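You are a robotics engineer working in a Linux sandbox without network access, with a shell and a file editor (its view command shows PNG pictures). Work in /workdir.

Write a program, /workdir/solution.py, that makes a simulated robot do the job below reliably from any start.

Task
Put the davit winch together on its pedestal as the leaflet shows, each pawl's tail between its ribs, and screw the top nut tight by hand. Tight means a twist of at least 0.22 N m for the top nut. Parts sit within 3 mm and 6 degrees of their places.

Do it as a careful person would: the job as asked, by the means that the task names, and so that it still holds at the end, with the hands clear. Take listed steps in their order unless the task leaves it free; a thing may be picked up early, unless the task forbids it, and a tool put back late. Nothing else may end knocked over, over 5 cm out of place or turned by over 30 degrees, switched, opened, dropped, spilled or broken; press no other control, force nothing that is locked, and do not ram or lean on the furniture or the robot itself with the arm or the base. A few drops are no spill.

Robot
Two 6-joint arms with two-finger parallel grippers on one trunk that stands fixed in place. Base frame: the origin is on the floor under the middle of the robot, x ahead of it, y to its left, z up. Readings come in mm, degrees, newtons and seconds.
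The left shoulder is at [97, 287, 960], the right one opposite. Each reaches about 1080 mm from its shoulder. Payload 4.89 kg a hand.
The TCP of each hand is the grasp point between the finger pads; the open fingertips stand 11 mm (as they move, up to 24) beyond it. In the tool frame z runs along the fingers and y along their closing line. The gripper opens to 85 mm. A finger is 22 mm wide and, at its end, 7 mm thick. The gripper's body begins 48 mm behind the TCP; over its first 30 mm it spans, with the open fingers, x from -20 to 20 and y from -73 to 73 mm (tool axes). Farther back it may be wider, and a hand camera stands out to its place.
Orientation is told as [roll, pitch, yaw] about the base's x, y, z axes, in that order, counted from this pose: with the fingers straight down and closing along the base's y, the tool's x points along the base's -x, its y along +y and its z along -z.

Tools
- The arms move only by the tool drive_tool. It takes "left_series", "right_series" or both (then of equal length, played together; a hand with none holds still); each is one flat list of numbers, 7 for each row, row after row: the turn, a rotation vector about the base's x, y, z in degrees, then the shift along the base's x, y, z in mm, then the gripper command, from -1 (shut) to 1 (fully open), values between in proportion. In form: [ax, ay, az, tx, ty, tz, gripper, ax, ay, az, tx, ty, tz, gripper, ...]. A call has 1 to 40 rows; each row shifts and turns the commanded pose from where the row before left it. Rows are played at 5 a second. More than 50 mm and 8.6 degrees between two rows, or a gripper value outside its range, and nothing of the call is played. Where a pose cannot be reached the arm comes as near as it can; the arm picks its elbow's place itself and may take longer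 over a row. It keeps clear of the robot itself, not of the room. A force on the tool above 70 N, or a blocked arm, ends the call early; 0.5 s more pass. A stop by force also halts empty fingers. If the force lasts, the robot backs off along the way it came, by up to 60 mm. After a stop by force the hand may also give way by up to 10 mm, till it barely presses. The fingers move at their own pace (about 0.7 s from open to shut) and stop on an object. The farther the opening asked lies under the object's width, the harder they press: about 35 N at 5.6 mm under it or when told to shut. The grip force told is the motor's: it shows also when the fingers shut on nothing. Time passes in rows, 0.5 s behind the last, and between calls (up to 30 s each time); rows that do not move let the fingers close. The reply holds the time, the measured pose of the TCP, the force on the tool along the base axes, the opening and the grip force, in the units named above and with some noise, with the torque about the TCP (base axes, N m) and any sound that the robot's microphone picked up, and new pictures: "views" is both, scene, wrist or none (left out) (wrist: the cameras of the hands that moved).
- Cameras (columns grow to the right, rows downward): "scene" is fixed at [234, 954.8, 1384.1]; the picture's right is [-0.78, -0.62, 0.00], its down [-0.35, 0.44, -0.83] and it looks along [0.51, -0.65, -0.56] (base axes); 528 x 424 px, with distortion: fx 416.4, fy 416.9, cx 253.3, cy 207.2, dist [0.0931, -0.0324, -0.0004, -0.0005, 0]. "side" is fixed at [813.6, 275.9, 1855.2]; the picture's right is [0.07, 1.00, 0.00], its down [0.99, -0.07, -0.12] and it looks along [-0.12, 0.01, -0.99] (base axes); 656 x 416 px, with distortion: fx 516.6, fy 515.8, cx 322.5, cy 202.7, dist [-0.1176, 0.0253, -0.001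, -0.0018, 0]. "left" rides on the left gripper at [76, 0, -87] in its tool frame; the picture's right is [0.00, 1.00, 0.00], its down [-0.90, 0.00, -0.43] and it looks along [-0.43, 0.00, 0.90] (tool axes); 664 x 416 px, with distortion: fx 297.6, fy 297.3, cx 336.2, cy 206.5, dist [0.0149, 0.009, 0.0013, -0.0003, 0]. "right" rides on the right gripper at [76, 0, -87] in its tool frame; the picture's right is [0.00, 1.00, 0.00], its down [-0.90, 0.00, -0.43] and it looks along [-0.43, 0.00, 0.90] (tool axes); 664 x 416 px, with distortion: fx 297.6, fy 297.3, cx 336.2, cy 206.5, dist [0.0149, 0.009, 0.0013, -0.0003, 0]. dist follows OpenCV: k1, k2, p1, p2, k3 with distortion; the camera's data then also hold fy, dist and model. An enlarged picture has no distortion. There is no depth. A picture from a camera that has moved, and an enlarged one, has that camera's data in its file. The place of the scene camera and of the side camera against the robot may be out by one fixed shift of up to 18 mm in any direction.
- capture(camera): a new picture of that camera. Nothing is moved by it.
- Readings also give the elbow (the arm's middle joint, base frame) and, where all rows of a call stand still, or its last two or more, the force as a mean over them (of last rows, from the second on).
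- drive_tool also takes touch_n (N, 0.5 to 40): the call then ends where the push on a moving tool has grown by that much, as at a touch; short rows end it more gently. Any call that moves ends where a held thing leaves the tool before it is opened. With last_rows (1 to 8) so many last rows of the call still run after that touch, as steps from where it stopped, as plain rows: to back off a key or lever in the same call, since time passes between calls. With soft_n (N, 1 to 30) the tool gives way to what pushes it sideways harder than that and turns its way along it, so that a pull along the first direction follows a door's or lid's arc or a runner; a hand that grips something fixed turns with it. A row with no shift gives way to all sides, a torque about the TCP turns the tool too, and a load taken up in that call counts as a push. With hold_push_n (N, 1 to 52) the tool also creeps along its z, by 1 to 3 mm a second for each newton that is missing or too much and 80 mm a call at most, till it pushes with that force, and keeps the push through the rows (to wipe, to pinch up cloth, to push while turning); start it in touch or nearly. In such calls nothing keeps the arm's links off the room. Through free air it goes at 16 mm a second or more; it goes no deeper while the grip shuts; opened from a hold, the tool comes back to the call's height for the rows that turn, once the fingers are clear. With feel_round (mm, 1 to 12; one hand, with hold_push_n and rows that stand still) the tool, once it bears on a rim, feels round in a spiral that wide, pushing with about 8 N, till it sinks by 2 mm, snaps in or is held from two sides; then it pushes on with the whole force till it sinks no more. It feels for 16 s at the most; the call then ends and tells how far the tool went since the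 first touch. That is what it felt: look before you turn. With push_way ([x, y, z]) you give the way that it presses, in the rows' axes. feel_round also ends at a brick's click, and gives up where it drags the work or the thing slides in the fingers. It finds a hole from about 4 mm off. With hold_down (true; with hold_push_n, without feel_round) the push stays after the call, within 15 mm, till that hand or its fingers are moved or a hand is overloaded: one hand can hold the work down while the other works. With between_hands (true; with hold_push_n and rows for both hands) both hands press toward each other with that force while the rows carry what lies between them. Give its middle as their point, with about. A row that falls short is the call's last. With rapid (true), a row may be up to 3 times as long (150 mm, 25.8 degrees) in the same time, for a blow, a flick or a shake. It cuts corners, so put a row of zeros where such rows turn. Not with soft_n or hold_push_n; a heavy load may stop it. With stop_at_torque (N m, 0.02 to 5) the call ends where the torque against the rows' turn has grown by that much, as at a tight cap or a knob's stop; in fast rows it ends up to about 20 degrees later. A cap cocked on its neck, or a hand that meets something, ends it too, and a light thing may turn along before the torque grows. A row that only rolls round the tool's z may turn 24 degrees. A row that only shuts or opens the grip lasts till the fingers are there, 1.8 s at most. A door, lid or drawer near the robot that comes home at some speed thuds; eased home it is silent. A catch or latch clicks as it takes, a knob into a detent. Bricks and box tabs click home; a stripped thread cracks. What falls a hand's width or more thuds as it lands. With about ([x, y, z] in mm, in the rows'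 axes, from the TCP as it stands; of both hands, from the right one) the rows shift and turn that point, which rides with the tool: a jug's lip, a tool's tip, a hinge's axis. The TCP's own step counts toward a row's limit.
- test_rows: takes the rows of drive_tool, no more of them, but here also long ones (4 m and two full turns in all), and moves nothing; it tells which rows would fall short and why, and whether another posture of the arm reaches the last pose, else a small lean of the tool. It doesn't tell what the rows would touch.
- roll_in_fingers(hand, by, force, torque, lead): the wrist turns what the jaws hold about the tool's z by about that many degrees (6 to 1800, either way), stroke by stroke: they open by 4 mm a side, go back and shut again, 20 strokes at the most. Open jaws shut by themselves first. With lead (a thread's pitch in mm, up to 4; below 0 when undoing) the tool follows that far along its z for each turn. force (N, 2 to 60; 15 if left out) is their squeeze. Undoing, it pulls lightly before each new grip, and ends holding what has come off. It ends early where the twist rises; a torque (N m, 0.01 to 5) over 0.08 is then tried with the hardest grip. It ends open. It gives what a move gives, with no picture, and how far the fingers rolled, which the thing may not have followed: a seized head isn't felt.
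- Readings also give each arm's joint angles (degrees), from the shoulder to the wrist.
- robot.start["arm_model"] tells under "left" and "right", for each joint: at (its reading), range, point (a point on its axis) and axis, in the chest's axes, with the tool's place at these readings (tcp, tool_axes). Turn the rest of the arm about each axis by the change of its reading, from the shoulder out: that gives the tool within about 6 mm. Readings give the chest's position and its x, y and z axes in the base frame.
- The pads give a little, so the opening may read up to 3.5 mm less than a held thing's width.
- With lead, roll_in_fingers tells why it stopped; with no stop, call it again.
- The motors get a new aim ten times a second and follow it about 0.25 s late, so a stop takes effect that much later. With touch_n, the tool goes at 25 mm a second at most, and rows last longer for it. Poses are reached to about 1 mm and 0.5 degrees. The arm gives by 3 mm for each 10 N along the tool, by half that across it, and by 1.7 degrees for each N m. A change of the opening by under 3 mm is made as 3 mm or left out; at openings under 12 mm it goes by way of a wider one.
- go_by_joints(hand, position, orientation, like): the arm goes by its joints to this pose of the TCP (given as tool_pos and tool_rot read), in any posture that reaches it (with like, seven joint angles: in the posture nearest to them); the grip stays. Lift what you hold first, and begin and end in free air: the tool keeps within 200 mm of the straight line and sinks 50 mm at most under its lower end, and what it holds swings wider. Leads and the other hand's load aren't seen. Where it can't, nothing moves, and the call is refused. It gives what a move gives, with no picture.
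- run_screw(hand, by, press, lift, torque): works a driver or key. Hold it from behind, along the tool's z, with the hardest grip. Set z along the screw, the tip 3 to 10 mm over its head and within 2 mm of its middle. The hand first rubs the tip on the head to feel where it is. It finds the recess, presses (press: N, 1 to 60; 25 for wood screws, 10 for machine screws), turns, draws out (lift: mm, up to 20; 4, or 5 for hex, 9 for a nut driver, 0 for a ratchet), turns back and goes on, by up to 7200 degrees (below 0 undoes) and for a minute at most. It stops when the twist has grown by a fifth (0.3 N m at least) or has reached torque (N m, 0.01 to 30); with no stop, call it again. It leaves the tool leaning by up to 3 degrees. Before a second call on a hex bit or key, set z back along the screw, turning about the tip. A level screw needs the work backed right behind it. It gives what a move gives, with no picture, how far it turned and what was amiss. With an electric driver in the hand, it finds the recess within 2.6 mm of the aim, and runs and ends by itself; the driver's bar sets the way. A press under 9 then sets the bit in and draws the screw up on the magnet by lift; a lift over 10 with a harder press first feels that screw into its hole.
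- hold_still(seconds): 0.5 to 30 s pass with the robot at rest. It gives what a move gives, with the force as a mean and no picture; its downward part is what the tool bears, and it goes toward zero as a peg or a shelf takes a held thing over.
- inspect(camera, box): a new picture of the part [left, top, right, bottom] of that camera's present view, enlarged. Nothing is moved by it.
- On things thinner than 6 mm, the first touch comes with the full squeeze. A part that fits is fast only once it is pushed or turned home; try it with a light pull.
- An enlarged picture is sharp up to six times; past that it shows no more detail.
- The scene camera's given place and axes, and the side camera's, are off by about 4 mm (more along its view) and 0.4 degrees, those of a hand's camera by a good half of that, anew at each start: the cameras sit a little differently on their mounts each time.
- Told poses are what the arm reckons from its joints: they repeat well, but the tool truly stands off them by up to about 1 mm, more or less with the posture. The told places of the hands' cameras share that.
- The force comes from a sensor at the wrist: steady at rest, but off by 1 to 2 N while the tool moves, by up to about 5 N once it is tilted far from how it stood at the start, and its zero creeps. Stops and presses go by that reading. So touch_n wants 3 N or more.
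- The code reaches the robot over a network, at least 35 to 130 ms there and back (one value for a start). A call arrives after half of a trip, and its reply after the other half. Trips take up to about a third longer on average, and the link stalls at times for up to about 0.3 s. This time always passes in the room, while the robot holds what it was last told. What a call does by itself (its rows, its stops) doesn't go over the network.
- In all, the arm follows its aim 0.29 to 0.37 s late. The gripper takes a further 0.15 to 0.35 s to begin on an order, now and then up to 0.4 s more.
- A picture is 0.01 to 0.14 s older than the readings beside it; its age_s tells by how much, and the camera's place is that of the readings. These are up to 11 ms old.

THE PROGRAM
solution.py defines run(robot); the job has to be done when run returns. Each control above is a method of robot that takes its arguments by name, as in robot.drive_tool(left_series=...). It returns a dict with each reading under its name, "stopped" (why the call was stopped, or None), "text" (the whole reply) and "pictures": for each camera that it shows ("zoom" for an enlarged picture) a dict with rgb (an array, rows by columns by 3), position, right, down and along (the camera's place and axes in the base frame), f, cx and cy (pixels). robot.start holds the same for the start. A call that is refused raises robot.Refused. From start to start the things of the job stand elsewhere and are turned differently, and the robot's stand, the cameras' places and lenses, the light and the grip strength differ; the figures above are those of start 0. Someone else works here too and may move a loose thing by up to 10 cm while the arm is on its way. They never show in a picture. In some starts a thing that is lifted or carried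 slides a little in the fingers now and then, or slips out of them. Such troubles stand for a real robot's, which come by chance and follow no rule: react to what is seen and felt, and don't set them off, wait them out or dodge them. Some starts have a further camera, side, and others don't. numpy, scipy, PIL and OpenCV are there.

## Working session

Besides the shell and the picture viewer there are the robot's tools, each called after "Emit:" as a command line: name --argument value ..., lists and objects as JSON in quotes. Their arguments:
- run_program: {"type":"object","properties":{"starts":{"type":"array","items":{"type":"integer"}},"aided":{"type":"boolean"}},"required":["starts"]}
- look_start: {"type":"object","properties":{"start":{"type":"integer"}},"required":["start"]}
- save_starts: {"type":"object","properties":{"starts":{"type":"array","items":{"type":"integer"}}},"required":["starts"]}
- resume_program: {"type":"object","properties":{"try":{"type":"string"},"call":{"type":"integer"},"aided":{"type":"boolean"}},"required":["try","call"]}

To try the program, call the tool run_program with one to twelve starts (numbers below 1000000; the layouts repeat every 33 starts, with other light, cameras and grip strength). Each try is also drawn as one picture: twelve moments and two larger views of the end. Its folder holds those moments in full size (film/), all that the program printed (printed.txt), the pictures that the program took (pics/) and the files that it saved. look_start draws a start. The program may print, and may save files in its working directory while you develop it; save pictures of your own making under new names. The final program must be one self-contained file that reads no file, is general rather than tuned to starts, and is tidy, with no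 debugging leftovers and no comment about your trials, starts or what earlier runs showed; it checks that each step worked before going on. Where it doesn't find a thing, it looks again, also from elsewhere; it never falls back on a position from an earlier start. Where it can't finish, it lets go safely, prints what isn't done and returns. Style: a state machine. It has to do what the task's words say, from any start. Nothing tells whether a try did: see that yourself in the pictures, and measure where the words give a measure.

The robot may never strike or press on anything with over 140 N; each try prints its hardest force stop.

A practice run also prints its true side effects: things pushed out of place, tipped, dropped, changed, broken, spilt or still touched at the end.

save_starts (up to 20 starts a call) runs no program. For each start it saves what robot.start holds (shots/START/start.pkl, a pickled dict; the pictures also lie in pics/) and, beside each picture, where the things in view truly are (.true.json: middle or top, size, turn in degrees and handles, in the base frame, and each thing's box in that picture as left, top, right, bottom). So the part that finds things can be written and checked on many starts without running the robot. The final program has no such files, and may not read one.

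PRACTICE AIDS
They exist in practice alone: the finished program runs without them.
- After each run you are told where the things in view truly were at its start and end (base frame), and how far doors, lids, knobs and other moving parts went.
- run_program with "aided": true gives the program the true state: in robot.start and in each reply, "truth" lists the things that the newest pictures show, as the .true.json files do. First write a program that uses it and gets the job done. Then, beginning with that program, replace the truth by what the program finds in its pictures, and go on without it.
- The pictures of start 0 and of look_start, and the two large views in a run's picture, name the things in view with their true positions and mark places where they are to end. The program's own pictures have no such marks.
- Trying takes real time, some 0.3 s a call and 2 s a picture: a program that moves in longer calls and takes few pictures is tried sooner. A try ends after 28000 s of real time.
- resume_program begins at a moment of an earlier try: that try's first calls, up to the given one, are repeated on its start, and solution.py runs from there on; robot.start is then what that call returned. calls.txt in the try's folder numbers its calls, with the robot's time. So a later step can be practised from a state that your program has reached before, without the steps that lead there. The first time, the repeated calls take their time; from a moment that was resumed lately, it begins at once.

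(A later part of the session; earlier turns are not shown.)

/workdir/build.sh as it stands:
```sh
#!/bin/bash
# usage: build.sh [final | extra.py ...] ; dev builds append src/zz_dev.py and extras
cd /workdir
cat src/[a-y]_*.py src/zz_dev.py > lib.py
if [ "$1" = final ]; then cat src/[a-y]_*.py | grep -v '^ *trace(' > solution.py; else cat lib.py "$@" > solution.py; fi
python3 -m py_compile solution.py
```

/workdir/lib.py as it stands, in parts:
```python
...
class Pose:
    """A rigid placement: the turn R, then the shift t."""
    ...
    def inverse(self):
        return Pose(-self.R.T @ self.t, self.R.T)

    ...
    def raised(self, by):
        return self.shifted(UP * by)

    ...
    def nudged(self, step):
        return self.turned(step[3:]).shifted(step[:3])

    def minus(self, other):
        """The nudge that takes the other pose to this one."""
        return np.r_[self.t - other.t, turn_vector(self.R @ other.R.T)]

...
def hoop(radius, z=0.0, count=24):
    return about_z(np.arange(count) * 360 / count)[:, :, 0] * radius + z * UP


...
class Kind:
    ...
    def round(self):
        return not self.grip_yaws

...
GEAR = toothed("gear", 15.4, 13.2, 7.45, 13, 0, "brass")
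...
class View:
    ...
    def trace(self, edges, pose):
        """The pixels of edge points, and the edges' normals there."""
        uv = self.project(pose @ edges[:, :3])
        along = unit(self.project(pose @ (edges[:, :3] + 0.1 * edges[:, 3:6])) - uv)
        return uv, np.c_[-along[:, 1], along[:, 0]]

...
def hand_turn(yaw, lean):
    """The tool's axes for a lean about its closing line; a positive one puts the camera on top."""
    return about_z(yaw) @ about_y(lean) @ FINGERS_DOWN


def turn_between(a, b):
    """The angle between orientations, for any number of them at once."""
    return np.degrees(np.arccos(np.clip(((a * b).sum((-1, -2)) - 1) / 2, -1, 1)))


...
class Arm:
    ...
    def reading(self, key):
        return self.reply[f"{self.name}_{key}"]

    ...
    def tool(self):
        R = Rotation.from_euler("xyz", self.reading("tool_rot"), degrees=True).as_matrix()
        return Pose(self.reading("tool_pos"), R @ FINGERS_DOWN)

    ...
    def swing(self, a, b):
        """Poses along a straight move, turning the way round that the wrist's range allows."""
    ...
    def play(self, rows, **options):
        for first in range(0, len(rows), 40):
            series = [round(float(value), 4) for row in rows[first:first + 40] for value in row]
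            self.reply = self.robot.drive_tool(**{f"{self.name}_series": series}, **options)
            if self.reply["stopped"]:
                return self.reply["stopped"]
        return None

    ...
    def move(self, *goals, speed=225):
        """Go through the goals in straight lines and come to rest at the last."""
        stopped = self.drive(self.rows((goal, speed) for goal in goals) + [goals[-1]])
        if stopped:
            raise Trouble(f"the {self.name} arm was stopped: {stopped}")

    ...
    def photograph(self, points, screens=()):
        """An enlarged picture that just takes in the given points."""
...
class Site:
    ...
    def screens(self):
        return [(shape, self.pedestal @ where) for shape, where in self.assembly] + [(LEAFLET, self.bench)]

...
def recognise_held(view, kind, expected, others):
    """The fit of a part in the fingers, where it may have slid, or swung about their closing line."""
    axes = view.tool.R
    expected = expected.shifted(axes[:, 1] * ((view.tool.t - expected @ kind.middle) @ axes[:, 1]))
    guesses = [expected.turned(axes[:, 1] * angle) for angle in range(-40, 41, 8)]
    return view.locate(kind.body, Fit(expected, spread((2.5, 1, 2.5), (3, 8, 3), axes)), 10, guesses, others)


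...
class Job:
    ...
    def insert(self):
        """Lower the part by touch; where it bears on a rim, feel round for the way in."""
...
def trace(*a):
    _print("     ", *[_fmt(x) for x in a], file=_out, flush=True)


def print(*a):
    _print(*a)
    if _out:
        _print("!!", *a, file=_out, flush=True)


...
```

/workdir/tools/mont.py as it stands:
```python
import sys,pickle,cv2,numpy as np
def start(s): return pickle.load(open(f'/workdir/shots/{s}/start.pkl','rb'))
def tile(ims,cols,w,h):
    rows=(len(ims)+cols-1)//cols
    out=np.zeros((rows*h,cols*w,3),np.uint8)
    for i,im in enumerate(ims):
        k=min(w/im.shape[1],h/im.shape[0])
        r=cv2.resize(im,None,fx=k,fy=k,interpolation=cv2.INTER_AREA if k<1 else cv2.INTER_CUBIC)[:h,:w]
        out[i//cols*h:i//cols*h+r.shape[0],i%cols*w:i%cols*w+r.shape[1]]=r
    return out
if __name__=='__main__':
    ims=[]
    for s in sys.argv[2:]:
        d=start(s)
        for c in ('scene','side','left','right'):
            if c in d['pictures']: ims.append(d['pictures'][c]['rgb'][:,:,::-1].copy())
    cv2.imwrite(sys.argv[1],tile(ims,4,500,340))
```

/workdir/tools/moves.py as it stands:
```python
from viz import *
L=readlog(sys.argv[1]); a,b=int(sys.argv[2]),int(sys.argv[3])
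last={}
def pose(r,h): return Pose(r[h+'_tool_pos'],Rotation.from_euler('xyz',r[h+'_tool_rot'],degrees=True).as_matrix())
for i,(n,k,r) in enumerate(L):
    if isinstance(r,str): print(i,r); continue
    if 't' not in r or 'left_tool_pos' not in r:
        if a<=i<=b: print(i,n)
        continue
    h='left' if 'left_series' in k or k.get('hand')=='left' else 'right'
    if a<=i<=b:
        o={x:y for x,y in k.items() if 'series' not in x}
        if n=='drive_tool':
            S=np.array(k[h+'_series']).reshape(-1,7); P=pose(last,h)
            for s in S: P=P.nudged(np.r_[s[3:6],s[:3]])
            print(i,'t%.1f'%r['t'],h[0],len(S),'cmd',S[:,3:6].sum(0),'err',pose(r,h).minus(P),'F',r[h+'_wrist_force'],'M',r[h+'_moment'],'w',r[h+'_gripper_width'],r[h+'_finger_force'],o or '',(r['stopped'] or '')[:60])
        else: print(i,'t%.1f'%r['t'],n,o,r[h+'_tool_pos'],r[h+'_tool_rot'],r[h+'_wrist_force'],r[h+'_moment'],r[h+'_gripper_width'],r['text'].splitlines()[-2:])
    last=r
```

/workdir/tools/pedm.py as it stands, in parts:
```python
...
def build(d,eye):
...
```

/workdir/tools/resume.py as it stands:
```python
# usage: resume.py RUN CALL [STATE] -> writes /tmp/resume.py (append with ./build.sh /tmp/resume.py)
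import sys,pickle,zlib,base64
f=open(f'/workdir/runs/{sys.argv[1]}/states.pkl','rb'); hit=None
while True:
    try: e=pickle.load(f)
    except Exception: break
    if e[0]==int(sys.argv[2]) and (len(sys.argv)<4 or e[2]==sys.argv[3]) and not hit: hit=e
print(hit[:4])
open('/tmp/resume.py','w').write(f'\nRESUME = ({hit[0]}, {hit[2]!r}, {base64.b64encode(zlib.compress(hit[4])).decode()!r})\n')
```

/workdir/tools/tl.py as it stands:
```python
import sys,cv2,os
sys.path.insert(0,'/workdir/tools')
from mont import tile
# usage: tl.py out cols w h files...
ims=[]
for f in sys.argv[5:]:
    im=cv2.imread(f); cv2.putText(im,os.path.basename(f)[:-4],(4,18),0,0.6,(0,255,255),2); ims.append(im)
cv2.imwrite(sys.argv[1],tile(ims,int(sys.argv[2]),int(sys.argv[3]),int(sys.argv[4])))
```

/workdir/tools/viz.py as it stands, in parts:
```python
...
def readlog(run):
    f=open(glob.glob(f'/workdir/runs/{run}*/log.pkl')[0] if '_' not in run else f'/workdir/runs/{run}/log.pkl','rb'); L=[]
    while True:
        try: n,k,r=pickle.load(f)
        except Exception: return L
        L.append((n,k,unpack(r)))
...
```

Emit:
run_program --starts '[1]'

```text
start 1: the program ran to its end; ended at 62 s after 55 calls; force stops 0; side effects: none; picture: runs/013_start1/film.png
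truly, at the start (base frame, mm): winch pedestal middle [748.0, 137.0, 794.0], turned -92.0 degrees; gear bush middle [660.0, 5.0, 742.0], turned -90.0 degrees; winch gear middle [720.0, 5.0, 740.0], turned -90.0 degrees; winch pawl middle [660.0, -107.0, 740.0], turned -90.0 degrees; roller bearing middle [795.0, 0.0, 744.0], turned -90.0 degrees; thrust washer middle [873.0, 0.0, 743.0], turned -90.0 degrees; gear bush middle [660.0, -45.0, 742.0], turned -90.0 degrees; winch gear middle [720.0, -60.0, 740.0], turned -90.0 degrees; winch pawl middle [660.0, -177.0, 740.0], turned -90.0 degrees; roller bearing middle [795.0, -75.0, 744.0], turned -90.0 degrees; thrust washer middle [873.0, -80.0, 743.0], turned -90.0 degrees; bearing spacer middle [725.0, -127.0, 742.0], turned -90.0 degrees; winch drum middle [910.0, 489.0, 779.0], turned -14.0 degrees; lower jaw middle [855.0, 330.0, 745.0], turned -90.0 degrees; stripper ring middle [639.0, 352.0, 739.0], turned -66.0 degrees; upper jaw middle [674.0, 473.0, 743.0], turned -121.0 degrees
truly, at the end (base frame, mm): winch pedestal middle [748.0, 137.0, 794.0], turned -92.0 degrees; gear bush middle [660.0, 5.0, 742.0], turned -90.0 degrees; winch gear middle [720.0, 5.0, 740.0], turned -90.0 degrees; winch pawl middle [660.0, -107.0, 740.0], turned -90.0 degrees; roller bearing middle [795.0, 0.0, 744.0], turned -90.0 degrees; thrust washer middle [873.0, 0.0, 743.0], turned -90.0 degrees; gear bush middle [660.0, -45.0, 742.0], turned -90.0 degrees; winch gear middle [720.0, -60.0, 740.0], turned -90.0 degrees; winch pawl middle [660.0, -177.0, 740.0], turned -90.0 degrees; roller bearing middle [795.0, -75.0, 744.0], turned -90.0 degrees; thrust washer middle [873.0, -80.0, 743.0], turned -90.0 degrees;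 bearing spacer middle [725.0, -127.0, 742.0], turned -90.0 degrees; winch drum middle [910.0, 489.0, 779.0], turned -14.0 degrees; lower jaw middle [855.0, 330.0, 745.0], turned -90.0 degrees; stripper ring middle [639.0, 352.0, 739.0], turned -66.0 degrees; upper jaw middle [674.0, 473.0, 743.0], turned -121.0 degrees
real time 52 cpu 0
```

```bash
cd /workdir && cat runs/013_start1/trace.txt
```

```text
      zero [0. 0. 0.] [-0.1   0.1   0.    0.04 -0.13  0.03]
      zero [0. 0. 0.] [-0.1   0.1   0.    0.04 -0.13  0.03]
      zero [0. 0. 0.] [-0.1   0.1   0.    0.04 -0.13  0.03]
      tiny [0.   0.   0.01] [-0.1   0.1  -0.01  0.04 -0.13  0.03]
      tiny [0.   0.   0.02] [-0.1   0.1  -0.02  0.04 -0.13  0.03]
      tiny [0.   0.   0.03] [-0.1   0.1  -0.03  0.04 -0.13  0.03]
      tiny [0.   0.   0.04] [-0.1   0.1  -0.04  0.04 -0.13  0.03]
      tiny [0.   0.   0.05] [-0.1   0.1  -0.05  0.04 -0.13  0.03]
      tiny [0.   0.   0.06] [-0.1   0.1  -0.06  0.04 -0.13  0.03]
      tiny [0.   0.   0.07] [-0.1   0.1  -0.07  0.04 -0.13  0.03]
      tiny [0.   0.   0.08] [-0.1   0.1  -0.08  0.04 -0.13  0.03]
      z [ 0.    0.   -0.22] [-0.1   0.1   0.22  0.04 -0.13  0.03]
      z [ 0.    0.   -0.52] [-0.1   0.1   0.52  0.04 -0.13  0.03]
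      z [ 0.    0.   -0.82] [ 0.6   0.7   0.02  0.04 -0.13  0.03]
      z [ 0.    0.   -1.12] [ 0.5   0.6   0.42  0.04 -0.13  0.03]
      z [ 0.    0.   -1.42] [ 0.5   0.4  -0.28  0.04 -0.13  0.03]
      z [ 0.    0.   -1.72] [ 0.5   0.3   0.02  0.04 -0.13  0.03]
      z [ 0.    0.   -2.02] [ 0.5   0.3   0.32  0.04 -0.13  0.03]
      z [ 0.    0.   -2.32] [ 0.5   0.4   0.62  0.04 -0.13  0.03]
      x [ 0.3   0.   -2.32] [ 0.7  -0.3  -0.08  0.04 -0.13  0.03]
      x [ 0.6   0.   -2.32] [ 0.4  -0.1   0.02  0.04 -0.13  0.03]
      x [ 0.9   0.   -2.32] [ 0.1  -0.1   0.02  0.04 -0.13  0.03]
      x [ 1.2   0.   -2.32] [ 0.7   0.5   0.12  0.04 -0.13  0.03]
      x [ 1.5   0.   -2.32] [ 0.9   0.    0.22  0.04 -0.13  0.03]
      x [ 1.8   0.   -2.32] [ 0.6   0.    0.22  0.04 -0.13  0.03]
      x [ 2.1   0.   -2.32] [ 0.3   0.    0.22  0.04 -0.13  0.03]
      x [ 2.4   0.   -2.32] [ 1.    0.    0.22  0.04 -0.13  0.03]
      -x [ 2.1   0.   -2.32] [ 1.3   0.1   0.32  0.04 -0.13  0.03]
      -x [ 1.8   0.   -2.32] [ 1.6   0.1   0.32  0.04 -0.13  0.03]
      -x [ 1.5   0.   -2.32] [ 0.7   0.3   0.32  0.04 -0.13  0.03]
      -x [ 1.2   0.   -2.32] [ 1.    0.3   0.32  0.04 -0.13  0.03]
      -x [ 0.9   0.   -2.32] [ 1.3   0.3   0.32  0.04 -0.13  0.03]
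      -x [ 0.6   0.   -2.32] [ 0.8   0.2   0.22  0.04 -0.13  0.03]
      Z [ 0.6   0.   -6.32] [ 0.6  -0.1   0.02  0.04 -0.13  0.03]
      Z [  0.6    0.   -10.32] [ 0.8   0.    0.02  0.04 -0.13  0.03]
      Z [  0.6    0.   -14.32] [ 0.7   0.3   0.12  0.04 -0.13  0.03]
      Z [  0.6    0.   -18.32] [ 0.8   0.1  -0.08  0.04 -0.13  0.03]
      Z [  0.6    0.   -22.32] [ 0.6   0.1   0.02  0.04 -0.13  0.03]
      Z [  0.6    0.   -26.32] [ 0.7   0.1   0.12  0.04 -0.13  0.03]
      Zt [  0.6    0.   -30.32] [ 0.6   0.    0.12  0.04 -0.13  0.03]
      Zt [  0.6    0.   -34.32] [ 0.6  -0.2   0.02  0.04 -0.13  0.03]
      Zt [  0.6    0.   -38.32] [ 0.5   0.    0.02  0.04 -0.13  0.03]
      Zt [  0.6    0.   -42.32] [ 0.6  -0.1   0.02  0.04 -0.13  0.03]
      Zt [  0.6    0.   -46.32] [ 0.6   0.   -0.18  0.04 -0.13  0.03]
      Zt [  0.6    0.   -50.32] [ 0.6   0.   -0.08  0.04 -0.13  0.03]
      rot [  0.6    0.   -50.32] [ 0.6   0.   -0.08 -0.06 -0.13  0.03]
      rot [  0.6    0.   -50.32] [ 0.6   0.   -0.08 -0.16 -0.13  0.03]
      rot [  0.6    0.   -50.32] [ 0.6  -0.3   0.02  0.18 -0.17  0.07]
      rot [  0.6    0.   -50.32] [ 0.5  -0.2  -0.18  0.08 -0.17  0.07]
      rot [  0.6    0.   -50.32] [ 0.5  -0.2  -0.18 -0.02 -0.17  0.07]
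      rot [  0.6    0.   -50.32] [ 0.5  -0.2  -0.18 -0.12 -0.17  0.07]
      zero [  0.6    0.   -50.32] [ 0.5  -0.2  -0.18 -0.12 -0.17  0.07]
      zero [  0.6    0.   -50.32] [ 0.5  -0.2  -0.18 -0.12 -0.17  0.07]
      zero [  0.6    0.   -50.32] [ 0.5  -0.2  -0.18 -0.12 -0.17  0.07]
!! real time 52 cpu 0
```

```bash
cd /workdir/tools && cat > /tmp/acc.py <<'EOF'
import sys; sys.path.insert(0,'/workdir/tools')
from viz import *
L=readlog(sys.argv[1]); a,b=int(sys.argv[2]),int(sys.argv[3])
def pose(r,h): return Pose(r[h+'_tool_pos'],Rotation.from_euler('xyz',r[h+'_tool_rot'],degrees=True).as_matrix())
C={h:pose(L[0][2],h) for h in('left','right')}
for i,(n,k,r) in enumerate(L):
    if n!='drive_tool': continue
    h='left' if 'left_series' in k else 'right'
    S=np.array(k[h+'_series']).reshape(-1,7)
    for s in S: C[h]=C[h].nudged(np.r_[s[3:6],s[:3]])
    if a<=i<=b: print(i,h[0],len(S),'cmd',S[:,3:6].sum(0).round(1),'rot%.1f'%np.linalg.norm(S[:,:3].sum(0)),'err',pose(r,h).minus(C[h]),(r['stopped'] or '')[:30])
    if r['stopped']: C[h]=pose(r,h)
EOF
python3 /tmp/acc.py 012_start1 0 72
```

```text
1 r 15 cmd [-124.9 -370.6   58.2] rot0.1 err [ 0.2  0.1 -1.   0.   0.   0. ] 
2 l 10 cmd [ 190.8 -153.5   -7.2] rot15.0 err [ 0.03 -0.62  0.23  0.05  0.19  0.  ] 
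4 l 6 cmd [  -4.4   -4.7 -100.8] rot20.2 err [ 0.25 -0.04  0.2   0.09 -0.02  0.03] 
6 l 19 cmd [ 10.5 -87.4 -22.5] rot100.5 err [ 0.27 -1.27  0.38  0.07 -0.11  0.15] 
8 l 33 cmd [ 41.  157.3  -0.2] rot181.9 err [ 2.21 -2.23  0.06  0.1  -0.03  0.2 ] 
10 l 16 cmd [   0.2 -100.2   22.8] rot76.5 err [ 1.31 -1.69  0.84  0.05  0.1   0.1 ] 
12 l 13 cmd [-107.3   71.6  -39. ] rot61.7 err [ 2.07 -1.36  0.59 -0.12 -0.16 -0.02] 
14 l 27 cmd [-244.   312.8  199.3] rot152.3 err [ 1.28 -2.76  0.59 -0.17  0.1   0.2 ] 
15 r 24 cmd [ 313.6  611.4 -159.8] rot63.0 err [-0.98 -0.19 -0.81 -0.13 -0.03 -0.03] 
17 r 19 cmd [-54.7  68.  -24.3] rot100.3 err [-0.46 -1.06 -0.06  0.05  0.09 -0.3 ] 
19 r 37 cmd [ 111.2 -111.5   -0.8] rot213.0 err [ 0.48 -1.76 -0.11 -0.04 -0.13 -0.05] 
21 r 18 cmd [-112.3    1.6  -15.8] rot75.9 err [ 0.41 -2.15 -0.37  0.25 -0.03 -0.07] 
23 r 22 cmd [44.2 85.6 40.2] rot116.8 err [-0.11 -2.09 -0.88 -0.18  0.1   0.06] 
25 r 16 cmd [ 124.9 -429.6   22.9] rot54.0 err [ 0.4  -1.78  0.35 -0.11  0.02 -0.06] 
27 r 10 cmd [-210.3    8.    -1.6] rot0.3 err [ 0.65 -1.95  0.41 -0.25 -0.22 -0.29] 
29 r 10 cmd [ 16.2 223.1   1. ] rot15.2 err [-0.04 -1.63 -0.22 -0.2  -0.06 -0.16] 
31 r 9 cmd [202.8 -11.7   1. ] rot15.1 err [ 0.41 -1.55 -0.59  0.11 -0.03  0.22] 
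33 r 22 cmd [-435.8 -443.3  137.7] rot75.2 err [ 0.61 -0.45 -1.29  0.21  0.1   0.03] 
34 l 19 cmd [ 456.  -230.6 -130.7] rot61.0 err [ 0.94 -2.16 -0.15  0.03 -0.06  0.3 ] 
36 l 9 cmd [-209.5    7.7    0.4] rot0.2 err [ 1.25 -2.03  0.43  0.07  0.08 -0.19] 
38 l 10 cmd [ 14.6 224.5   0.5] rot15.5 err [ 1.37 -1.33  0.51  0.12 -0.12 -0.02] 
40 l 9 cmd [209.7  -9.    0.2] rot0.3 err [ 2.05 -1.76 -0.03  0.19 -0.05  0.08] 
42 l 23 cmd [-231.1 -559.7 -182.6] rot53.7 err [ 0.97 -2.8   1.05 -0.1   0.05  0.18] 
44 l 3 cmd [0. 0. 0.] rot0.0 err [ 1.07 -2.8   1.15 -0.1   0.05  0.18] 
45 l 8 cmd [ 2.3 69.5 18.5] rot24.3 err [ 1.61 -2.57  1.5  -0.15 -0.17 -0.02] 
46 l 2 cmd [-0.5 -0.2 -0.4] rot0.3 err [ 1.15 -2.34  0.76  0.26 -0.1   0.28] 
47 l 2 cmd [ 0.5 -0.2  0.7] rot0.5 err [ 1.09 -2.7   1.12 -0.07  0.06  0.09] 
48 l 2 cmd [ 0.1  0.4 -0.4] rot0.4 err [ 1.54 -2.67  0.98 -0.   -0.16 -0.08] 
49 l 2 cmd [-0.4 -0.   0.1] rot0.3 err [ 1.88 -2.03  0.93 -0.34  0.    0.22] 
51 l 2 cmd [ 0.2 -0.2  0.4] rot5.9 err [ 1.28 -2.35  0.92  0.24  0.03 -0.17] 
52 l 2 cmd [0.6 0.3 0. ] rot0.7 err [ 1.57 -1.86  1.02  0.16  0.16 -0.06] 
53 l 2 cmd [-0.3 -0.5 -0.1] rot0.2 err [ 1.57 -2.78  1.11  0.08  0.28 -0.05] 
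54 l 2 cmd [ 0.   0.9 -0.1] rot0.1 err [ 1.47 -2.5   1.1   0.25 -0.   -0.01] 
55 l 14 cmd [  0.1  -0.3 -45. ] rot0.3 err [ 1.57 -1.81  0.29  0.14  0.21  0.03] 
56 l 3 cmd [0. 0. 0.] rot0.0 err [ 0.87 -2.51  0.49  0.14  0.21  0.03] 
57 l 5 cmd [ 0.  0. 35.] rot0.0 err [ 0.77 -2.21  0.79  0.14  0.21  0.13] 
58 l 31 cmd [ 89.4 187.8   8.2] rot157.9 err [ 2.01 -3.08  1.46  0.06 -0.1   0.04] 
60 l 2 cmd [ -2.  -13.7  -0.9] rot0.2 err [ 1.96 -2.81  1.14  0.27 -0.07  0.01] 
61 l 2 cmd [ 0.1 -0.3  0.3] rot0.2 err [ 2.01 -2.43  0.83  0.18  0.25 -0.03] 
62 l 2 cmd [-0.  -0.4  0.3] rot0.3 err [ 2.65 -2.85  0.62 -0.02 -0.08 -0.02] 
63 l 2 cmd [-0.6  0.4  0.2] rot0.4 err [ 2.1  -3.08  1.1   0.18 -0.15 -0.02] 
64 l 2 cmd [ 0.6  0.2 -8.5] rot0.2 err [ 2.25 -2.9   0.59  0.1   0.17 -0.06] 
65 l 2 cmd [-0.1 -0.2  0.5] rot0.3 err [ 2.39 -2.53  1.08 -0.11 -0.16 -0.06] 
66 l 2 cmd [-0.1 -0.4 -0.5] rot0.4 err [ 2.24 -2.95  1.06  0.09 -0.23 -0.06] 
67 l 2 cmd [0.2 0.4 0. ] rot0.2 err [ 2.19 -3.27  1.05  0.01  0.09 -0.09] 
68 l 16 cmd [  0.1   0.3 -24.2] rot0.3 err [ 2.14 -3.9   2.63  0.11  0.03 -0.19] 
69 l 2 cmd [0.  0.  0.6] rot0.0 err [ 2.14 -3.9   2.03  0.11  0.03 -0.19] 
70 l 3 cmd [0. 0. 0.] rot0.0 err [ 2.14 -3.8   1.13  0.11  0.03 -0.19] 
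71 l 6 cmd [ 0.  0. 25.] rot0.0 err [ 2.24 -3.8   0.63  0.11  0.03 -0.19] 
72 l 12 cmd [-26.   93.8  21.5] rot34.6 err [ 2.45 -3.15  1.16  0.01 -0.   -0.26] 
```

```bash
cd /workdir && cat > /tmp/exp.py <<'EOF'

def EXPERIMENT(job, robot):
    arm = job.arms[0]
    for goal in [Pose((740, 250, 1000), hand_turn(60, 20)), Pose((780, 100, 960), hand_turn(-100, 20)), Pose((700, 200, 950), hand_turn(170, 30)), Pose((820, 150, 950), hand_turn(0, 0))]:
        arm.move(*arm.swing(arm.tool, goal)[1:])
        trace("big", arm.tool.minus(goal))
        for k in range(4):
            aim = Pose(goal.t, arm.tool.R) if turn_between(goal.R, arm.tool.R) < 0.4 else goal
            arm.move(aim.raised(5), aim, speed=50)
            trace("  hop", arm.tool.minus(goal))
        for step in (1.2, 1.2, 2, 2, 3, 3):
            P = arm.tool; n = int(round(6 / step))
            arm.play([[0, 0, 0, 0, 0, -step, 1]] * n, touch_n=5)
            trace("  creep", step, arm.tool.minus(P.raised(-n * step)))
EOF
./build.sh /tmp/exp.py
```

```text
(no output)
```

Emit:
run_program --starts '[1]'

```text
start 1: the program ran to its end; ended at 75 s after 44 calls; force stops 0; side effects: none; picture: runs/014_start1/film.png
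truly, at the start (base frame, mm): winch pedestal middle [748.0, 137.0, 794.0], turned -92.0 degrees; gear bush middle [660.0, 5.0, 742.0], turned -90.0 degrees; winch gear middle [720.0, 5.0, 740.0], turned -90.0 degrees; winch pawl middle [660.0, -107.0, 740.0], turned -90.0 degrees; roller bearing middle [795.0, 0.0, 744.0], turned -90.0 degrees; thrust washer middle [873.0, 0.0, 743.0], turned -90.0 degrees; gear bush middle [660.0, -45.0, 742.0], turned -90.0 degrees; winch gear middle [720.0, -60.0, 740.0], turned -90.0 degrees; winch pawl middle [660.0, -177.0, 740.0], turned -90.0 degrees; roller bearing middle [795.0, -75.0, 744.0], turned -90.0 degrees; thrust washer middle [873.0, -80.0, 743.0], turned -90.0 degrees; bearing spacer middle [725.0, -127.0, 742.0], turned -90.0 degrees; winch drum middle [910.0, 489.0, 779.0], turned -14.0 degrees; lower jaw middle [855.0, 330.0, 745.0], turned -90.0 degrees; stripper ring middle [639.0, 352.0, 739.0], turned -66.0 degrees; upper jaw middle [674.0, 473.0, 743.0], turned -121.0 degrees
truly, at the end (base frame, mm): winch pedestal middle [748.0, 137.0, 794.0], turned -92.0 degrees; gear bush middle [660.0, 5.0, 742.0], turned -90.0 degrees; winch gear middle [720.0, 5.0, 740.0], turned -90.0 degrees; winch pawl middle [660.0, -107.0, 740.0], turned -90.0 degrees; roller bearing middle [795.0, 0.0, 744.0], turned -90.0 degrees; thrust washer middle [873.0, 0.0, 743.0], turned -90.0 degrees; gear bush middle [660.0, -45.0, 742.0], turned -90.0 degrees; winch gear middle [720.0, -60.0, 740.0], turned -90.0 degrees; winch pawl middle [660.0, -177.0, 740.0], turned -90.0 degrees; roller bearing middle [795.0, -75.0, 744.0], turned -90.0 degrees; thrust washer middle [873.0, -80.0, 743.0], turned -90.0 degrees;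 bearing spacer middle [725.0, -127.0, 742.0], turned -90.0 degrees; winch drum middle [910.0, 489.0, 779.0], turned -14.0 degrees; lower jaw middle [855.0, 330.0, 745.0], turned -90.0 degrees; stripper ring middle [639.0, 352.0, 739.0], turned -66.0 degrees; upper jaw middle [674.0, 473.0, 743.0], turned -121.0 degrees
real time 62 cpu 1
```

```bash
cd /workdir && cat runs/014_start1/trace.txt
```

```text
      big [ 0.1   0.2  -0.5   0.04 -0.13  0.33]
        hop [ 0.2   0.2   0.5   0.04 -0.13  0.23]
        hop [-0.8  -0.1  -0.2   0.04 -0.13  0.23]
        hop [ 0.2   0.1   0.2   0.04 -0.13  0.23]
        hop [ 0.1   0.    0.    0.04 -0.13  0.23]
        creep 1.20 [-0.2  0.1 -0.1  0.   0.   0. ]
        creep 1.20 [ 0.5 -0.3  0.1  0.   0.   0. ]
        creep 2 [ 0.2 -0.1 -0.1  0.   0.   0. ]
        creep 2 [-0.3  0.   0.   0.   0.   0. ]
        creep 3 [0.  0.1 0.  0.  0.  0. ]
        creep 3 [0.2 0.  0.1 0.  0.  0. ]
      big [ 0.5   0.4  -1.3  -0.12 -0.07 -0.33]
        hop [-0.1  -0.6   0.5  -0.11 -0.08 -0.23]
        hop [ 0.5   0.   -0.3  -0.11 -0.08 -0.23]
        hop [-0.7   0.   -0.1  -0.11 -0.08 -0.23]
        hop [-0.2   0.3   0.4  -0.11 -0.08 -0.23]
        creep 1.20 [ 0.2 -0.5 -0.1  0.   0.   0. ]
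        creep 1.20 [ 0.  -0.2  0.   0.   0.   0. ]
        creep 2 [0.1 0.2 0.2 0.  0.  0. ]
        creep 2 [-0.2 -0.1  0.2  0.   0.   0. ]
        creep 3 [ 0.1 -0.1 -0.4  0.   0.   0. ]
        creep 3 [0.  0.1 0.3 0.  0.  0. ]
      big [-1.5   2.5   1.5   0.68 -0.13 -1.5 ]
        hop [-0.4   2.8   2.5   0.68 -0.13 -1.6 ]
        hop [-0.3   2.9   3.3   0.68 -0.13 -1.6 ]
        hop [ 0.3   3.7   4.4   0.4   0.23 -1.6 ]
        hop [ 0.3  3.7  4.4 -0.  -0.  -1.6]
        creep 1.20 [ 0.2   0.1   0.   -0.02 -0.1  -0.  ]
        creep 1.20 [-0.5   0.1  -0.1   0.02  0.1   0.  ]
        creep 2 [ 0.3  -0.1   0.4  -0.02 -0.1  -0.  ]
        creep 2 [-0.2 -0.2  0.2  0.   0.   0. ]
        creep 3 [ 0.1  0.4 -0.1  0.   0.   0. ]
        creep 3 [ 0.1  -0.1   0.    0.02  0.1   0.  ]
      big [ 0.4 -1.3 -1.7  0.   0.2 -0.2]
        hop [-0.3 -0.8  0.1  0.   0.2 -0.1]
        hop [-0.1  0.3  0.2  0.   0.2 -0.1]
        hop [-0.2  0.4 -0.3  0.   0.2 -0.1]
        hop [ 0.3 -0.1  0.2  0.   0.2 -0.1]
        creep 1.20 [ 0.  -0.1 -0.1  0.   0.   0. ]
        creep 1.20 [ 0.1 -0.2  0.3  0.   0.   0. ]
        creep 2 [-0.1  0.1  0.1  0.   0.   0. ]
        creep 2 [ 0.4  0.1 -0.4  0.   0.   0. ]
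        creep 3 [-0.2  0.   0.   0.   0.   0. ]
        creep 3 [ 0.  -0.2  0.1  0.   0.   0. ]
!! real time 62 cpu 1
```

```bash
cd /workdir && cat > /tmp/exp.py <<'EOF'

def EXPERIMENT(job, robot):
    arm = job.arms[0]
    rng = np.random.default_rng(0)
    arm.move(*arm.swing(arm.tool, Pose((740, 250, 1000), hand_turn(60, 20)))[1:])
    P0 = arm.tool; C = P0
    def go(tag, step, holds=1):
        nonlocal C
        arm.play([[*step[3:], *step[:3], 1]] + [[0,0,0,0,0,0,1]] * holds); C = C.nudged(step)
        trace(tag, step, C.minus(P0)[:3], arm.tool.minus(C), arm.tool.t)
    for k in range(16): go("int ", np.r_[rng.choice([-5, -3, 3, 5], 3), 0, 0, 0])
    for k in range(20): go("frac", np.r_[rng.uniform(3, 6, 3) * rng.choice([-1, 1], 3), 0, 0, 0])
    for k in range(10): go("hold", np.r_[rng.uniform(3, 6, 3) * rng.choice([-1, 1], 3), 0, 0, 0], 8)
    for k in range(14): go("rot ", np.r_[0, 0, 0, rng.uniform(-3, 3, 3)])
EOF
./build.sh /tmp/exp.py
```

```text
(no output)
```

Emit:
run_program --starts '[1]'

```text
start 1: the program ran to its end; ended at 83 s after 61 calls; force stops 0; side effects: none; picture: runs/015_start1/film.png
truly, at the start (base frame, mm): winch pedestal middle [748.0, 137.0, 794.0], turned -92.0 degrees; gear bush middle [660.0, 5.0, 742.0], turned -90.0 degrees; winch gear middle [720.0, 5.0, 740.0], turned -90.0 degrees; winch pawl middle [660.0, -107.0, 740.0], turned -90.0 degrees; roller bearing middle [795.0, 0.0, 744.0], turned -90.0 degrees; thrust washer middle [873.0, 0.0, 743.0], turned -90.0 degrees; gear bush middle [660.0, -45.0, 742.0], turned -90.0 degrees; winch gear middle [720.0, -60.0, 740.0], turned -90.0 degrees; winch pawl middle [660.0, -177.0, 740.0], turned -90.0 degrees; roller bearing middle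 [795.0, -75.0, 744.0], turned -90.0 degrees; thrust washer middle [873.0, -80.0, 743.0], turned -90.0 degrees; bearing spacer middle [725.0, -127.0, 742.0], turned -90.0 degrees; winch drum middle [910.0, 489.0, 779.0], turned -14.0 degrees; lower jaw middle [855.0, 330.0, 745.0], turned -90.0 degrees; stripper ring middle [639.0, 352.0, 739.0], turned -66.0 degrees; upper jaw middle [674.0, 473.0, 743.0], turned -121.0 degrees
truly, at the end (base frame, mm): winch pedestal middle [748.0, 137.0, 794.0], turned -92.0 degrees; gear bush middle [660.0, 5.0, 742.0], turned -90.0 degrees; winch gear middle [720.0, 5.0, 740.0], turned -90.0 degrees; winch pawl middle [660.0, -107.0, 740.0], turned -90.0 degrees; roller bearing middle [795.0, 0.0, 744.0], turned -90.0 degrees; thrust washer middle [873.0, 0.0, 743.0], turned -90.0 degrees; gear bush middle [660.0, -45.0, 742.0], turned -90.0 degrees; winch gear middle [720.0, -60.0, 740.0], turned -90.0 degrees; winch pawl middle [660.0, -177.0, 740.0], turned -90.0 degrees; roller bearing middle [795.0, -75.0, 744.0], turned -90.0 degrees; thrust washer middle [873.0, -80.0, 743.0], turned -90.0 degrees; bearing spacer middle [725.0, -127.0, 742.0], turned -90.0 degrees; winch drum middle [910.0, 489.0, 779.0], turned -14.0 degrees; lower jaw middle [855.0, 330.0, 745.0], turned -90.0 degrees; stripper ring middle [639.0, 352.0, 739.0], turned -66.0 degrees; upper jaw middle [674.0, 473.0, 743.0], turned -121.0 degrees
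real time 62 cpu 1
```

```bash
cd /workdir && cat runs/015_start1/trace.txt
```

```text
      int  [5 3 3 0 0 0] [5. 3. 3.] [-0.4 -0.5  0.2  0.   0.   0. ] [ 744.7  252.9 1003.1]
      int  [-3 -3 -5  0  0  0] [ 2.  0. -2.] [-0.5  0.2  0.1  0.  -0.  -0.1] [741.6 250.6 998. ]
      int  [-5 -5 -5  0  0  0] [-3. -5. -7.] [-0.2  0.1  0.1  0.  -0.  -0.1] [736.9 245.5 993. ]
      int  [5 3 5 0 0 0] [ 2. -2. -2.] [-0.5  0.1  0.   0.  -0.  -0.1] [741.6 248.5 997.9]
      int  [3 3 5 0 0 0] [5. 1. 3.] [-0.2 -0.5  0.4  0.  -0.  -0.1] [ 744.9  250.9 1003.3]
      int  [3 3 3 0 0 0] [8. 4. 6.] [-0.3 -0.3  0.3  0.  -0.  -0.1] [ 747.8  254.1 1006.2]
      int  [ 3  5 -3  0  0  0] [11.  9.  3.] [ 0.1 -0.1  0.2  0.   0.   0. ] [ 751.2  259.3 1003.1]
      int  [ 5  3 -5  0  0  0] [16. 12. -2.] [-0.4 -0.4 -0.3  0.  -0.  -0.1] [755.7 262.  997.6]
      int  [-3  5  3  0  0  0] [13. 17.  1.] [-0.2  0.1 -0.5  0.  -0.  -0.1] [ 752.9  267.5 1000.4]
      int  [-5  5  3  0  0  0] [ 8. 22.  4.] [ 0.1 -0.3  0.3  0.  -0.  -0.1] [ 748.2  272.1 1004.2]
      int  [ 5 -5 -5  0  0  0] [13. 17. -1.] [-0.4  0.4 -0.2  0.   0.   0. ] [752.7 267.8 998.7]
      int  [ 5 -5  3  0  0  0] [18. 12.  2.] [-0.5 -0.4 -0.2  0.  -0.  -0.1] [ 757.6  262.  1001.7]
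      int  [-5 -3 -3  0  0  0] [13.  9. -1.] [-0.2  0.  -0.4  0.  -0.  -0.1] [752.9 259.4 998.5]
      int  [-3 -3 -5  0  0  0] [10.  6. -6.] [ 0.2 -0.3  0.4  0.  -0.  -0.1] [750.3 256.1 994.3]
      int  [-5 -5 -5  0  0  0] [  5.   1. -11.] [-0.5  0.4  0.2  0.  -0.  -0.1] [744.6 251.8 989.1]
      int  [3 3 3 0 0 0] [ 8.  4. -8.] [-0.1 -0.4  0.1  0.  -0.  -0.1] [748. 254. 992.]
      frac [ 4.85  4.15 -5.99  0.    0.    0.  ] [ 12.85   8.15 -13.99] [-0.05 -0.65  0.09  0.   -0.   -0.1 ] [752.9 257.9 986. ]
      frac [ 4.95  5.07 -4.17  0.    0.    0.  ] [ 17.8   13.22 -18.16] [-0.1  -0.12  0.06  0.   -0.   -0.1 ] [757.8 263.5 981.8]
      frac [-5.16 -4.58  3.93  0.    0.    0.  ] [ 12.63   8.64 -14.23] [-0.43  0.06  0.13  0.   -0.   -0.1 ] [752.3 259.1 985.8]
      frac [ 5.8  -4.07 -4.71  0.    0.    0.  ] [ 18.44   4.57 -18.94] [ 0.16 -0.17 -0.26  0.   -0.   -0.1 ] [758.7 254.8 980.7]
      frac [-4.78  4.01 -4.17  0.    0.    0.  ] [ 13.65   8.58 -23.12] [ 0.15  0.02 -0.08  0.   -0.   -0.1 ] [753.9 259.  976.7]
      frac [-4.87 -3.25  5.5   0.    0.    0.  ] [  8.78   5.33 -17.62] [-0.18  0.07  0.12  0.   -0.   -0.1 ] [748.7 255.8 982.4]
      frac [ 3.72 -5.63  3.18  0.    0.    0.  ] [ 12.5   -0.3  -14.44] [-0.5  -0.5   0.04  0.   -0.   -0.1 ] [752.1 249.6 985.5]
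      frac [-4.35  5.39 -3.69  0.    0.    0.  ] [  8.15   5.09 -18.14] [-0.85 -0.09  0.44  0.   -0.   -0.1 ] [747.4 255.4 982.2]
      frac [4.21 3.6  3.27 0.   0.   0.  ] [ 12.36   8.68 -14.86] [-0.46 -0.28  0.46  0.    0.    0.  ] [752.  258.8 985.5]
      frac [-5.02 -3.6  -5.83  0.    0.    0.  ] [  7.35   5.09 -20.69] [-0.25 -0.49 -0.21  0.   -0.   -0.1 ] [747.2 255.  979. ]
      frac [-3.32 -4.89 -5.78  0.    0.    0.  ] [  4.03   0.2  -26.47] [-0.43  0.3   0.37  0.   -0.   -0.1 ] [743.7 250.9 973.8]
      frac [ 4.5  -4.28  4.86  0.    0.    0.  ] [  8.53  -4.08 -21.61] [-0.83 -0.42 -0.19  0.   -0.   -0.1 ] [747.8 245.9 978.1]
      frac [-5.85 -4.38 -5.27  0.    0.    0.  ] [  2.68  -8.46 -26.88] [-0.38 -0.14 -0.32  0.   -0.   -0.1 ] [742.4 241.8 972.7]
      frac [5.36 4.24 5.2  0.   0.   0.  ] [  8.04  -4.21 -21.68] [-0.54 -0.39 -0.12  0.   -0.   -0.1 ] [747.6 245.8 978.1]
      frac [5.8  3.34 5.19 0.   0.   0.  ] [ 13.84  -0.87 -16.49] [-0.34 -0.13  0.29  0.   -0.   -0.1 ] [753.6 249.4 983.7]
      frac [3.04 5.59 5.94 0.   0.   0.  ] [ 16.88   4.72 -10.55] [-0.58 -0.32 -0.25  0.   -0.   -0.1 ] [756.4 254.8 989.1]
      frac [-3.45  5.92 -5.67  0.    0.    0.  ] [ 13.44  10.64 -16.22] [-0.24 -0.24 -0.18  0.    0.    0.  ] [753.3 260.8 983.5]
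      frac [-3.7   5.41 -5.77  0.    0.    0.  ] [  9.74  16.05 -21.99] [ 0.26 -0.25  0.39  0.   -0.   -0.1 ] [750.1 266.2 978.3]
      frac [ 4.62 -4.33  5.79  0.    0.    0.  ] [ 14.35  11.72 -16.2 ] [-0.55 -0.32 -0.    0.   -0.   -0.1 ] [753.9 261.8 983.7]
      frac [ 4.84 -3.09 -5.16  0.    0.    0.  ] [ 19.2    8.63 -21.35] [-0.4   0.17 -0.15  0.   -0.   -0.1 ] [758.9 259.2 978.4]
      hold [-5.27 -4.54 -5.79  0.    0.    0.  ] [ 13.92   4.09 -27.14] [-0.02 -0.59  0.14  0.   -0.   -0.1 ] [754.  253.9 972.9]
      hold [3.2  4.03 4.29 0.   0.   0.  ] [ 17.12   8.13 -22.85] [-0.02 -0.63  0.15  0.   -0.   -0.1 ] [757.2 257.9 977.2]
      hold [-4.69  3.78 -3.73  0.    0.    0.  ] [ 12.44  11.9  -26.58] [ 0.06 -0.6  -0.12  0.   -0.   -0.1 ] [752.6 261.7 973.2]
      hold [-3.37  3.86  4.76  0.    0.    0.  ] [  9.06  15.77 -21.82] [-0.06 -0.27  0.32  0.   -0.   -0.1 ] [749.1 265.9 978.4]
      hold [-5.43 -4.68 -3.87  0.    0.    0.  ] [  3.63  11.09 -25.68] [-0.23 -0.29 -0.12  0.   -0.   -0.1 ] [743.5 261.2 974.1]
      hold [ 4.88 -5.88  4.11  0.    0.    0.  ] [  8.51   5.21 -21.57] [-0.41  0.29 -0.23  0.   -0.   -0.1 ] [748.2 255.9 978.1]
      hold [ 4.78 -5.54 -3.44  0.    0.    0.  ] [ 13.3   -0.34 -25.01] [-0.2  -0.36  0.31  0.   -0.   -0.1 ] [753.2 249.7 975.2]
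      hold [3.13 5.47 4.25 0.   0.   0.  ] [ 16.43   5.13 -20.76] [-0.03 -0.33  0.06  0.   -0.   -0.1 ] [756.5 255.2 979.2]
      hold [-3.03  4.1   3.24  0.    0.    0.  ] [ 13.4    9.23 -17.53] [-0.2  -0.43 -0.17  0.   -0.   -0.1 ] [753.3 259.2 982.2]
      hold [-5.11 -5.83  3.38  0.    0.    0.  ] [  8.29   3.4  -14.15] [-0.19  0.1  -0.45  0.   -0.   -0.1 ] [748.2 253.9 985.3]
      rot  [ 0.    0.    0.   -2.64 -0.72 -0.42] [  8.29   3.4  -14.15] [ 0.31  0.3  -0.05 -0.12  0.18  0.33] [748.7 254.1 985.7]
      rot  [ 0.    0.    0.   -0.07  2.86  1.65] [  8.29   3.4  -14.15] [-0.09 -0.3  -0.05  0.29  0.12  0.2 ] [748.3 253.5 985.7]
      rot  [ 0.    0.    0.   -1.15 -1.38  2.18] [  8.29   3.4  -14.15] [-0.49  0.   -0.35 -0.02  0.5   0.19] [747.9 253.8 985.4]
      rot  [ 0.    0.    0.    2.29  0.06 -0.93] [  8.29   3.4  -14.15] [-0.39 -0.3  -0.15 -0.18  0.17  0.13] [748.  253.5 985.6]
      rot  [ 0.    0.    0.    2.97 -1.1  -1.9 ] [  8.29   3.4  -14.15] [ 0.31 -0.3   0.25  0.15  0.23  0.2 ] [748.7 253.5 986. ]
      rot  [0.   0.   0.   2.28 1.87 1.01] [  8.29   3.4  -14.15] [-0.19 -0.1   0.35  0.06  0.09  0.37] [748.2 253.7 986.1]
      rot  [0.   0.   0.   2.75 2.55 1.49] [  8.29   3.4  -14.15] [-0.69 -0.2   0.15  0.19 -0.04  0.44] [747.7 253.6 985.9]
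      rot  [ 0.    0.    0.    2.16 -1.52 -2.15] [  8.29   3.4  -14.15] [ 0.41  0.2  -0.15  0.18  0.2   0.25] [748.8 254.  985.6]
      rot  [ 0.    0.    0.    1.02  1.29 -2.  ] [  8.29   3.4  -14.15] [-0.19 -0.8  -0.25  0.08  0.19  0.18] [748.2 253.  985.5]
      rot  [ 0.    0.    0.   -0.63  2.46  0.37] [  8.29   3.4  -14.15] [-0.59  0.    0.25  0.22 -0.02  0.37] [747.8 253.8 986. ]
      rot  [ 0.    0.    0.    0.47 -1.84  0.16] [  8.29   3.4  -14.15] [-0.49  0.1  -0.15  0.03  0.01  0.19] [747.9 253.9 985.6]
      rot  [ 0.    0.    0.    0.14 -2.47  2.89] [  8.29   3.4  -14.15] [-0.49 -0.3  -0.35 -0.16  0.2   0.17] [747.9 253.5 985.4]
      rot  [ 0.    0.    0.    0.43 -2.96  1.64] [  8.29   3.4  -14.15] [ 0.11 -0.7  -0.35  0.04  0.04  0.05] [748.5 253.1 985.4]
      rot  [ 0.    0.    0.    2.87  0.54 -1.08] [  8.29   3.4  -14.15] [0.11 0.   0.75 0.05 0.22 0.23] [748.5 253.8 986.5]
!! real time 62 cpu 1
```

```bash
cd /workdir/tools && cat > /tmp/per.py <<'EOF'
import sys; sys.path.insert(0,'/workdir/tools')
from viz import *
L=readlog('015_start1')
T=np.array([r['left_tool_pos'] for n,k,r in L[2:48]])
C=np.cumsum([np.array(k['left_series']).reshape(-1,7)[:,3:6].sum(0) for n,k,r in L[2:48]],0)
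E=T-C; E-=E.mean(0); print(E.std(0)); print(np.corrcoef(E.T)); 
D=np.diff(np.vstack([[0,0,0],C]),axis=0); print('vs direction',np.linalg.lstsq(np.sign(D),E,rcond=None)[0])
# 3-D frequency search
f=np.arange(-2.6,2.6,0.012)
A=[np.exp(2j*np.pi*np.outer(f,T[:,k])).astype(np.complex64) for k in range(3)]
best=[]
for i in range(len(f)//2,len(f)):
    S=np.abs((A[0][i]*A[1])@A[2].T)/len(T)
    R=np.sqrt(f[i]**2+f[:,None]**2+f[None]**2); S[R<0.4]=0
    j,k=np.unravel_index(S.argmax(),S.shape); best.append((S[j,k],f[i],f[j],f[k]))
for b in sorted(best)[::-1][:14]: print(np.round(b,3), 1/np.linalg.norm(b[1:]))
print(L[5][2]['left_joint angles'])
EOF
python3 /tmp/per.py
```

```text
[0.25 0.28 0.25]
[[ 1.   -0.21  0.13]
 [-0.21  1.   -0.13]
 [ 0.13 -0.13  1.  ]]
vs direction [[-0.05 -0.05 -0.  ]
 [ 0.09 -0.09  0.06]
 [-0.07 -0.02 -0.01]]
[ 0.56  1.25 -0.28 -1.32] 0.5439270058207472
[0.55 0.71 1.22 1.05] 0.5694421034094964
[ 0.55  0.56 -1.14 -0.43] 0.7489395035536103
[ 0.55  1.79 -2.32 -0.04] 0.34071647159964163
[ 0.55  1.04 -0.43 -0.28] 0.8647930868589644
[0.54 1.22 0.83 1.64] 0.4541994937966165
[ 0.54  1.01 -0.06 -2.23] 0.4085458201612002
[ 0.54  0.12  0.   -0.86] 1.1508767726734106
[ 0.54  1.8  -2.32 -0.04] 0.3398662690852107
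[ 0.53  1.02 -0.06 -2.23] 0.40771534710715124
[0.53 1.   0.84 1.96] 0.4243259229667258
[ 0.53  0.82 -1.81  0.86] 0.4625467629506572
[ 0.53  1.3  -1.82  0.04] 0.4470348173215165
[ 0.53  0.42  1.1  -0.92] 0.6700414537988848
[-2.7, 33.3, 0.0, 67.1, 89.4, 73.3, 55.5]
```

```bash
cd /workdir && python3 - <<'EOF'
import cv2,glob
f=sorted(glob.glob('runs/012_start1/film/*')); print(f)
EOF
python3 tools/resume.py 012_start1 129 INSERT; cat >> /tmp/resume.py <<'EOF'

def EXPERIMENT(job, robot):
    arm = job.grip.arm
    for a in job.arms: a.reply = robot.start
    site, kind = job.site, GEAR
    def shot(tag):
        expected = arm.tool @ job.grip.hold.inverse()
        view = arm.photograph(expected @ np.vstack([kind.hull, hoop(25)]))
        held = recognise_held(view, kind, expected, site.screens())
        trace(tag, held.support, "vs expected", held.pose.minus(expected), "vs target", held.pose.minus(job.target), arm.reading("wrist_force"), arm.width)
    shot("jam")
    arm.move(arm.tool.raised(8), speed=10)
    shot("lifted")
EOF
./build.sh /tmp/resume.py
```

```text
['runs/012_start1/film/00_0s.png', 'runs/012_start1/film/01_23s.png', 'runs/012_start1/film/02_42s.png', 'runs/012_start1/film/03_72s.png', 'runs/012_start1/film/04_90s.png', 'runs/012_start1/film/05_116s.png', 'runs/012_start1/film/06_129s.png', 'runs/012_start1/film/07_154s.png', 'runs/012_start1/film/08_187s.png', 'runs/012_start1/film/09_220s.png', 'runs/012_start1/film/10_259s.png', 'runs/012_start1/film/11_292s.png']
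(129, 129, 'INSERT', 2)
```

Emit:
resume_program --try "012_start1" --call 135

```text
start 1: the program ran to its end; ended at 279 s after 3 calls; force stops 0; side effects: winch gear0 is still touched; picture: runs/016_start1/film.png
truly, at the start (base frame, mm): winch pedestal middle [748.0, 137.0, 794.0], turned -92.0 degrees; gear bush middle [660.0, 5.0, 742.0], turned -90.0 degrees; winch gear middle [720.0, 5.0, 740.0], turned -90.0 degrees; winch pawl middle [660.0, -107.0, 740.0], turned -90.0 degrees; roller bearing middle [795.0, 0.0, 744.0], turned -90.0 degrees; thrust washer middle [873.0, 0.0, 743.0], turned -90.0 degrees; gear bush middle [660.0, -45.0, 742.0], turned -90.0 degrees; winch gear middle [720.0, -60.0, 740.0], turned -90.0 degrees; winch pawl middle [660.0, -177.0, 740.0], turned -90.0 degrees; roller bearing middle [795.0, -75.0, 744.0], turned -90.0 degrees; thrust washer middle [873.0, -80.0, 743.0], turned -90.0 degrees; bearing spacer middle [725.0, -127.0, 742.0], turned -90.0 degrees; winch drum middle [910.0, 489.0, 779.0], turned -14.0 degrees; lower jaw middle [855.0, 330.0, 745.0], turned -90.0 degrees; stripper ring middle [639.0, 352.0, 739.0], turned -66.0 degrees; upper jaw middle [674.0, 473.0, 743.0], turned -121.0 degrees
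truly, at the end (base frame, mm): winch pedestal middle [748.0, 137.0, 794.0], turned -92.0 degrees; gear bush middle [749.0, 171.0, 763.0], turned 60.0 degrees; winch gear middle [749.0, 171.0, 772.0], turned 74.0 degrees; winch pawl middle [660.0, -107.0, 740.0], turned -90.0 degrees; roller bearing middle [795.0, 0.0, 744.0], turned -90.0 degrees; thrust washer middle [873.0, 0.0, 743.0], turned -90.0 degrees; gear bush middle [747.0, 103.0, 755.0], turned -104.0 degrees; winch gear middle [720.0, -60.0, 740.0], turned -90.0 degrees; winch pawl middle [660.0, -177.0, 740.0], turned -90.0 degrees; roller bearing middle [795.0, -75.0, 744.0], turned -90.0 degrees; thrust washer middle [873.0, -80.0, 743.0], turned -90.0 degrees; bearing spacer middle [725.0, -127.0, 742.0], turned -90.0 degrees; winch drum middle [910.0, 489.0, 779.0], turned -14.0 degrees; lower jaw middle [855.0, 330.0, 745.0], turned -90.0 degrees; stripper ring middle [639.0, 352.0, 739.0], turned -66.0 degrees; upper jaw middle [674.0, 473.0, 743.0], turned -121.0 degrees
real time 6 cpu 1
```

```bash
cd /workdir; cat runs/016_start1/trace.txt; python3 tools/tl.py v/a.png 2 900 564 runs/016_start1/pics/*zoom.png
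```

```text
      jam 0.00 vs expected [ 0.15 -0.01  0.    0.    0.    0.  ] vs target [-0.69 -2.03 11.2  -0.18 -0.6  -0.26] (1.10 0.10 0.80) 30.00
      lifted 0.00 vs expected [ 0.15 -0.01  0.    0.    0.    0.  ] vs target [-0.09 -1.88 19.3  -0.08 -0.61 -0.26] (1.40 0.10 -1.70) 30.00
!! real time 6 cpu 1
```

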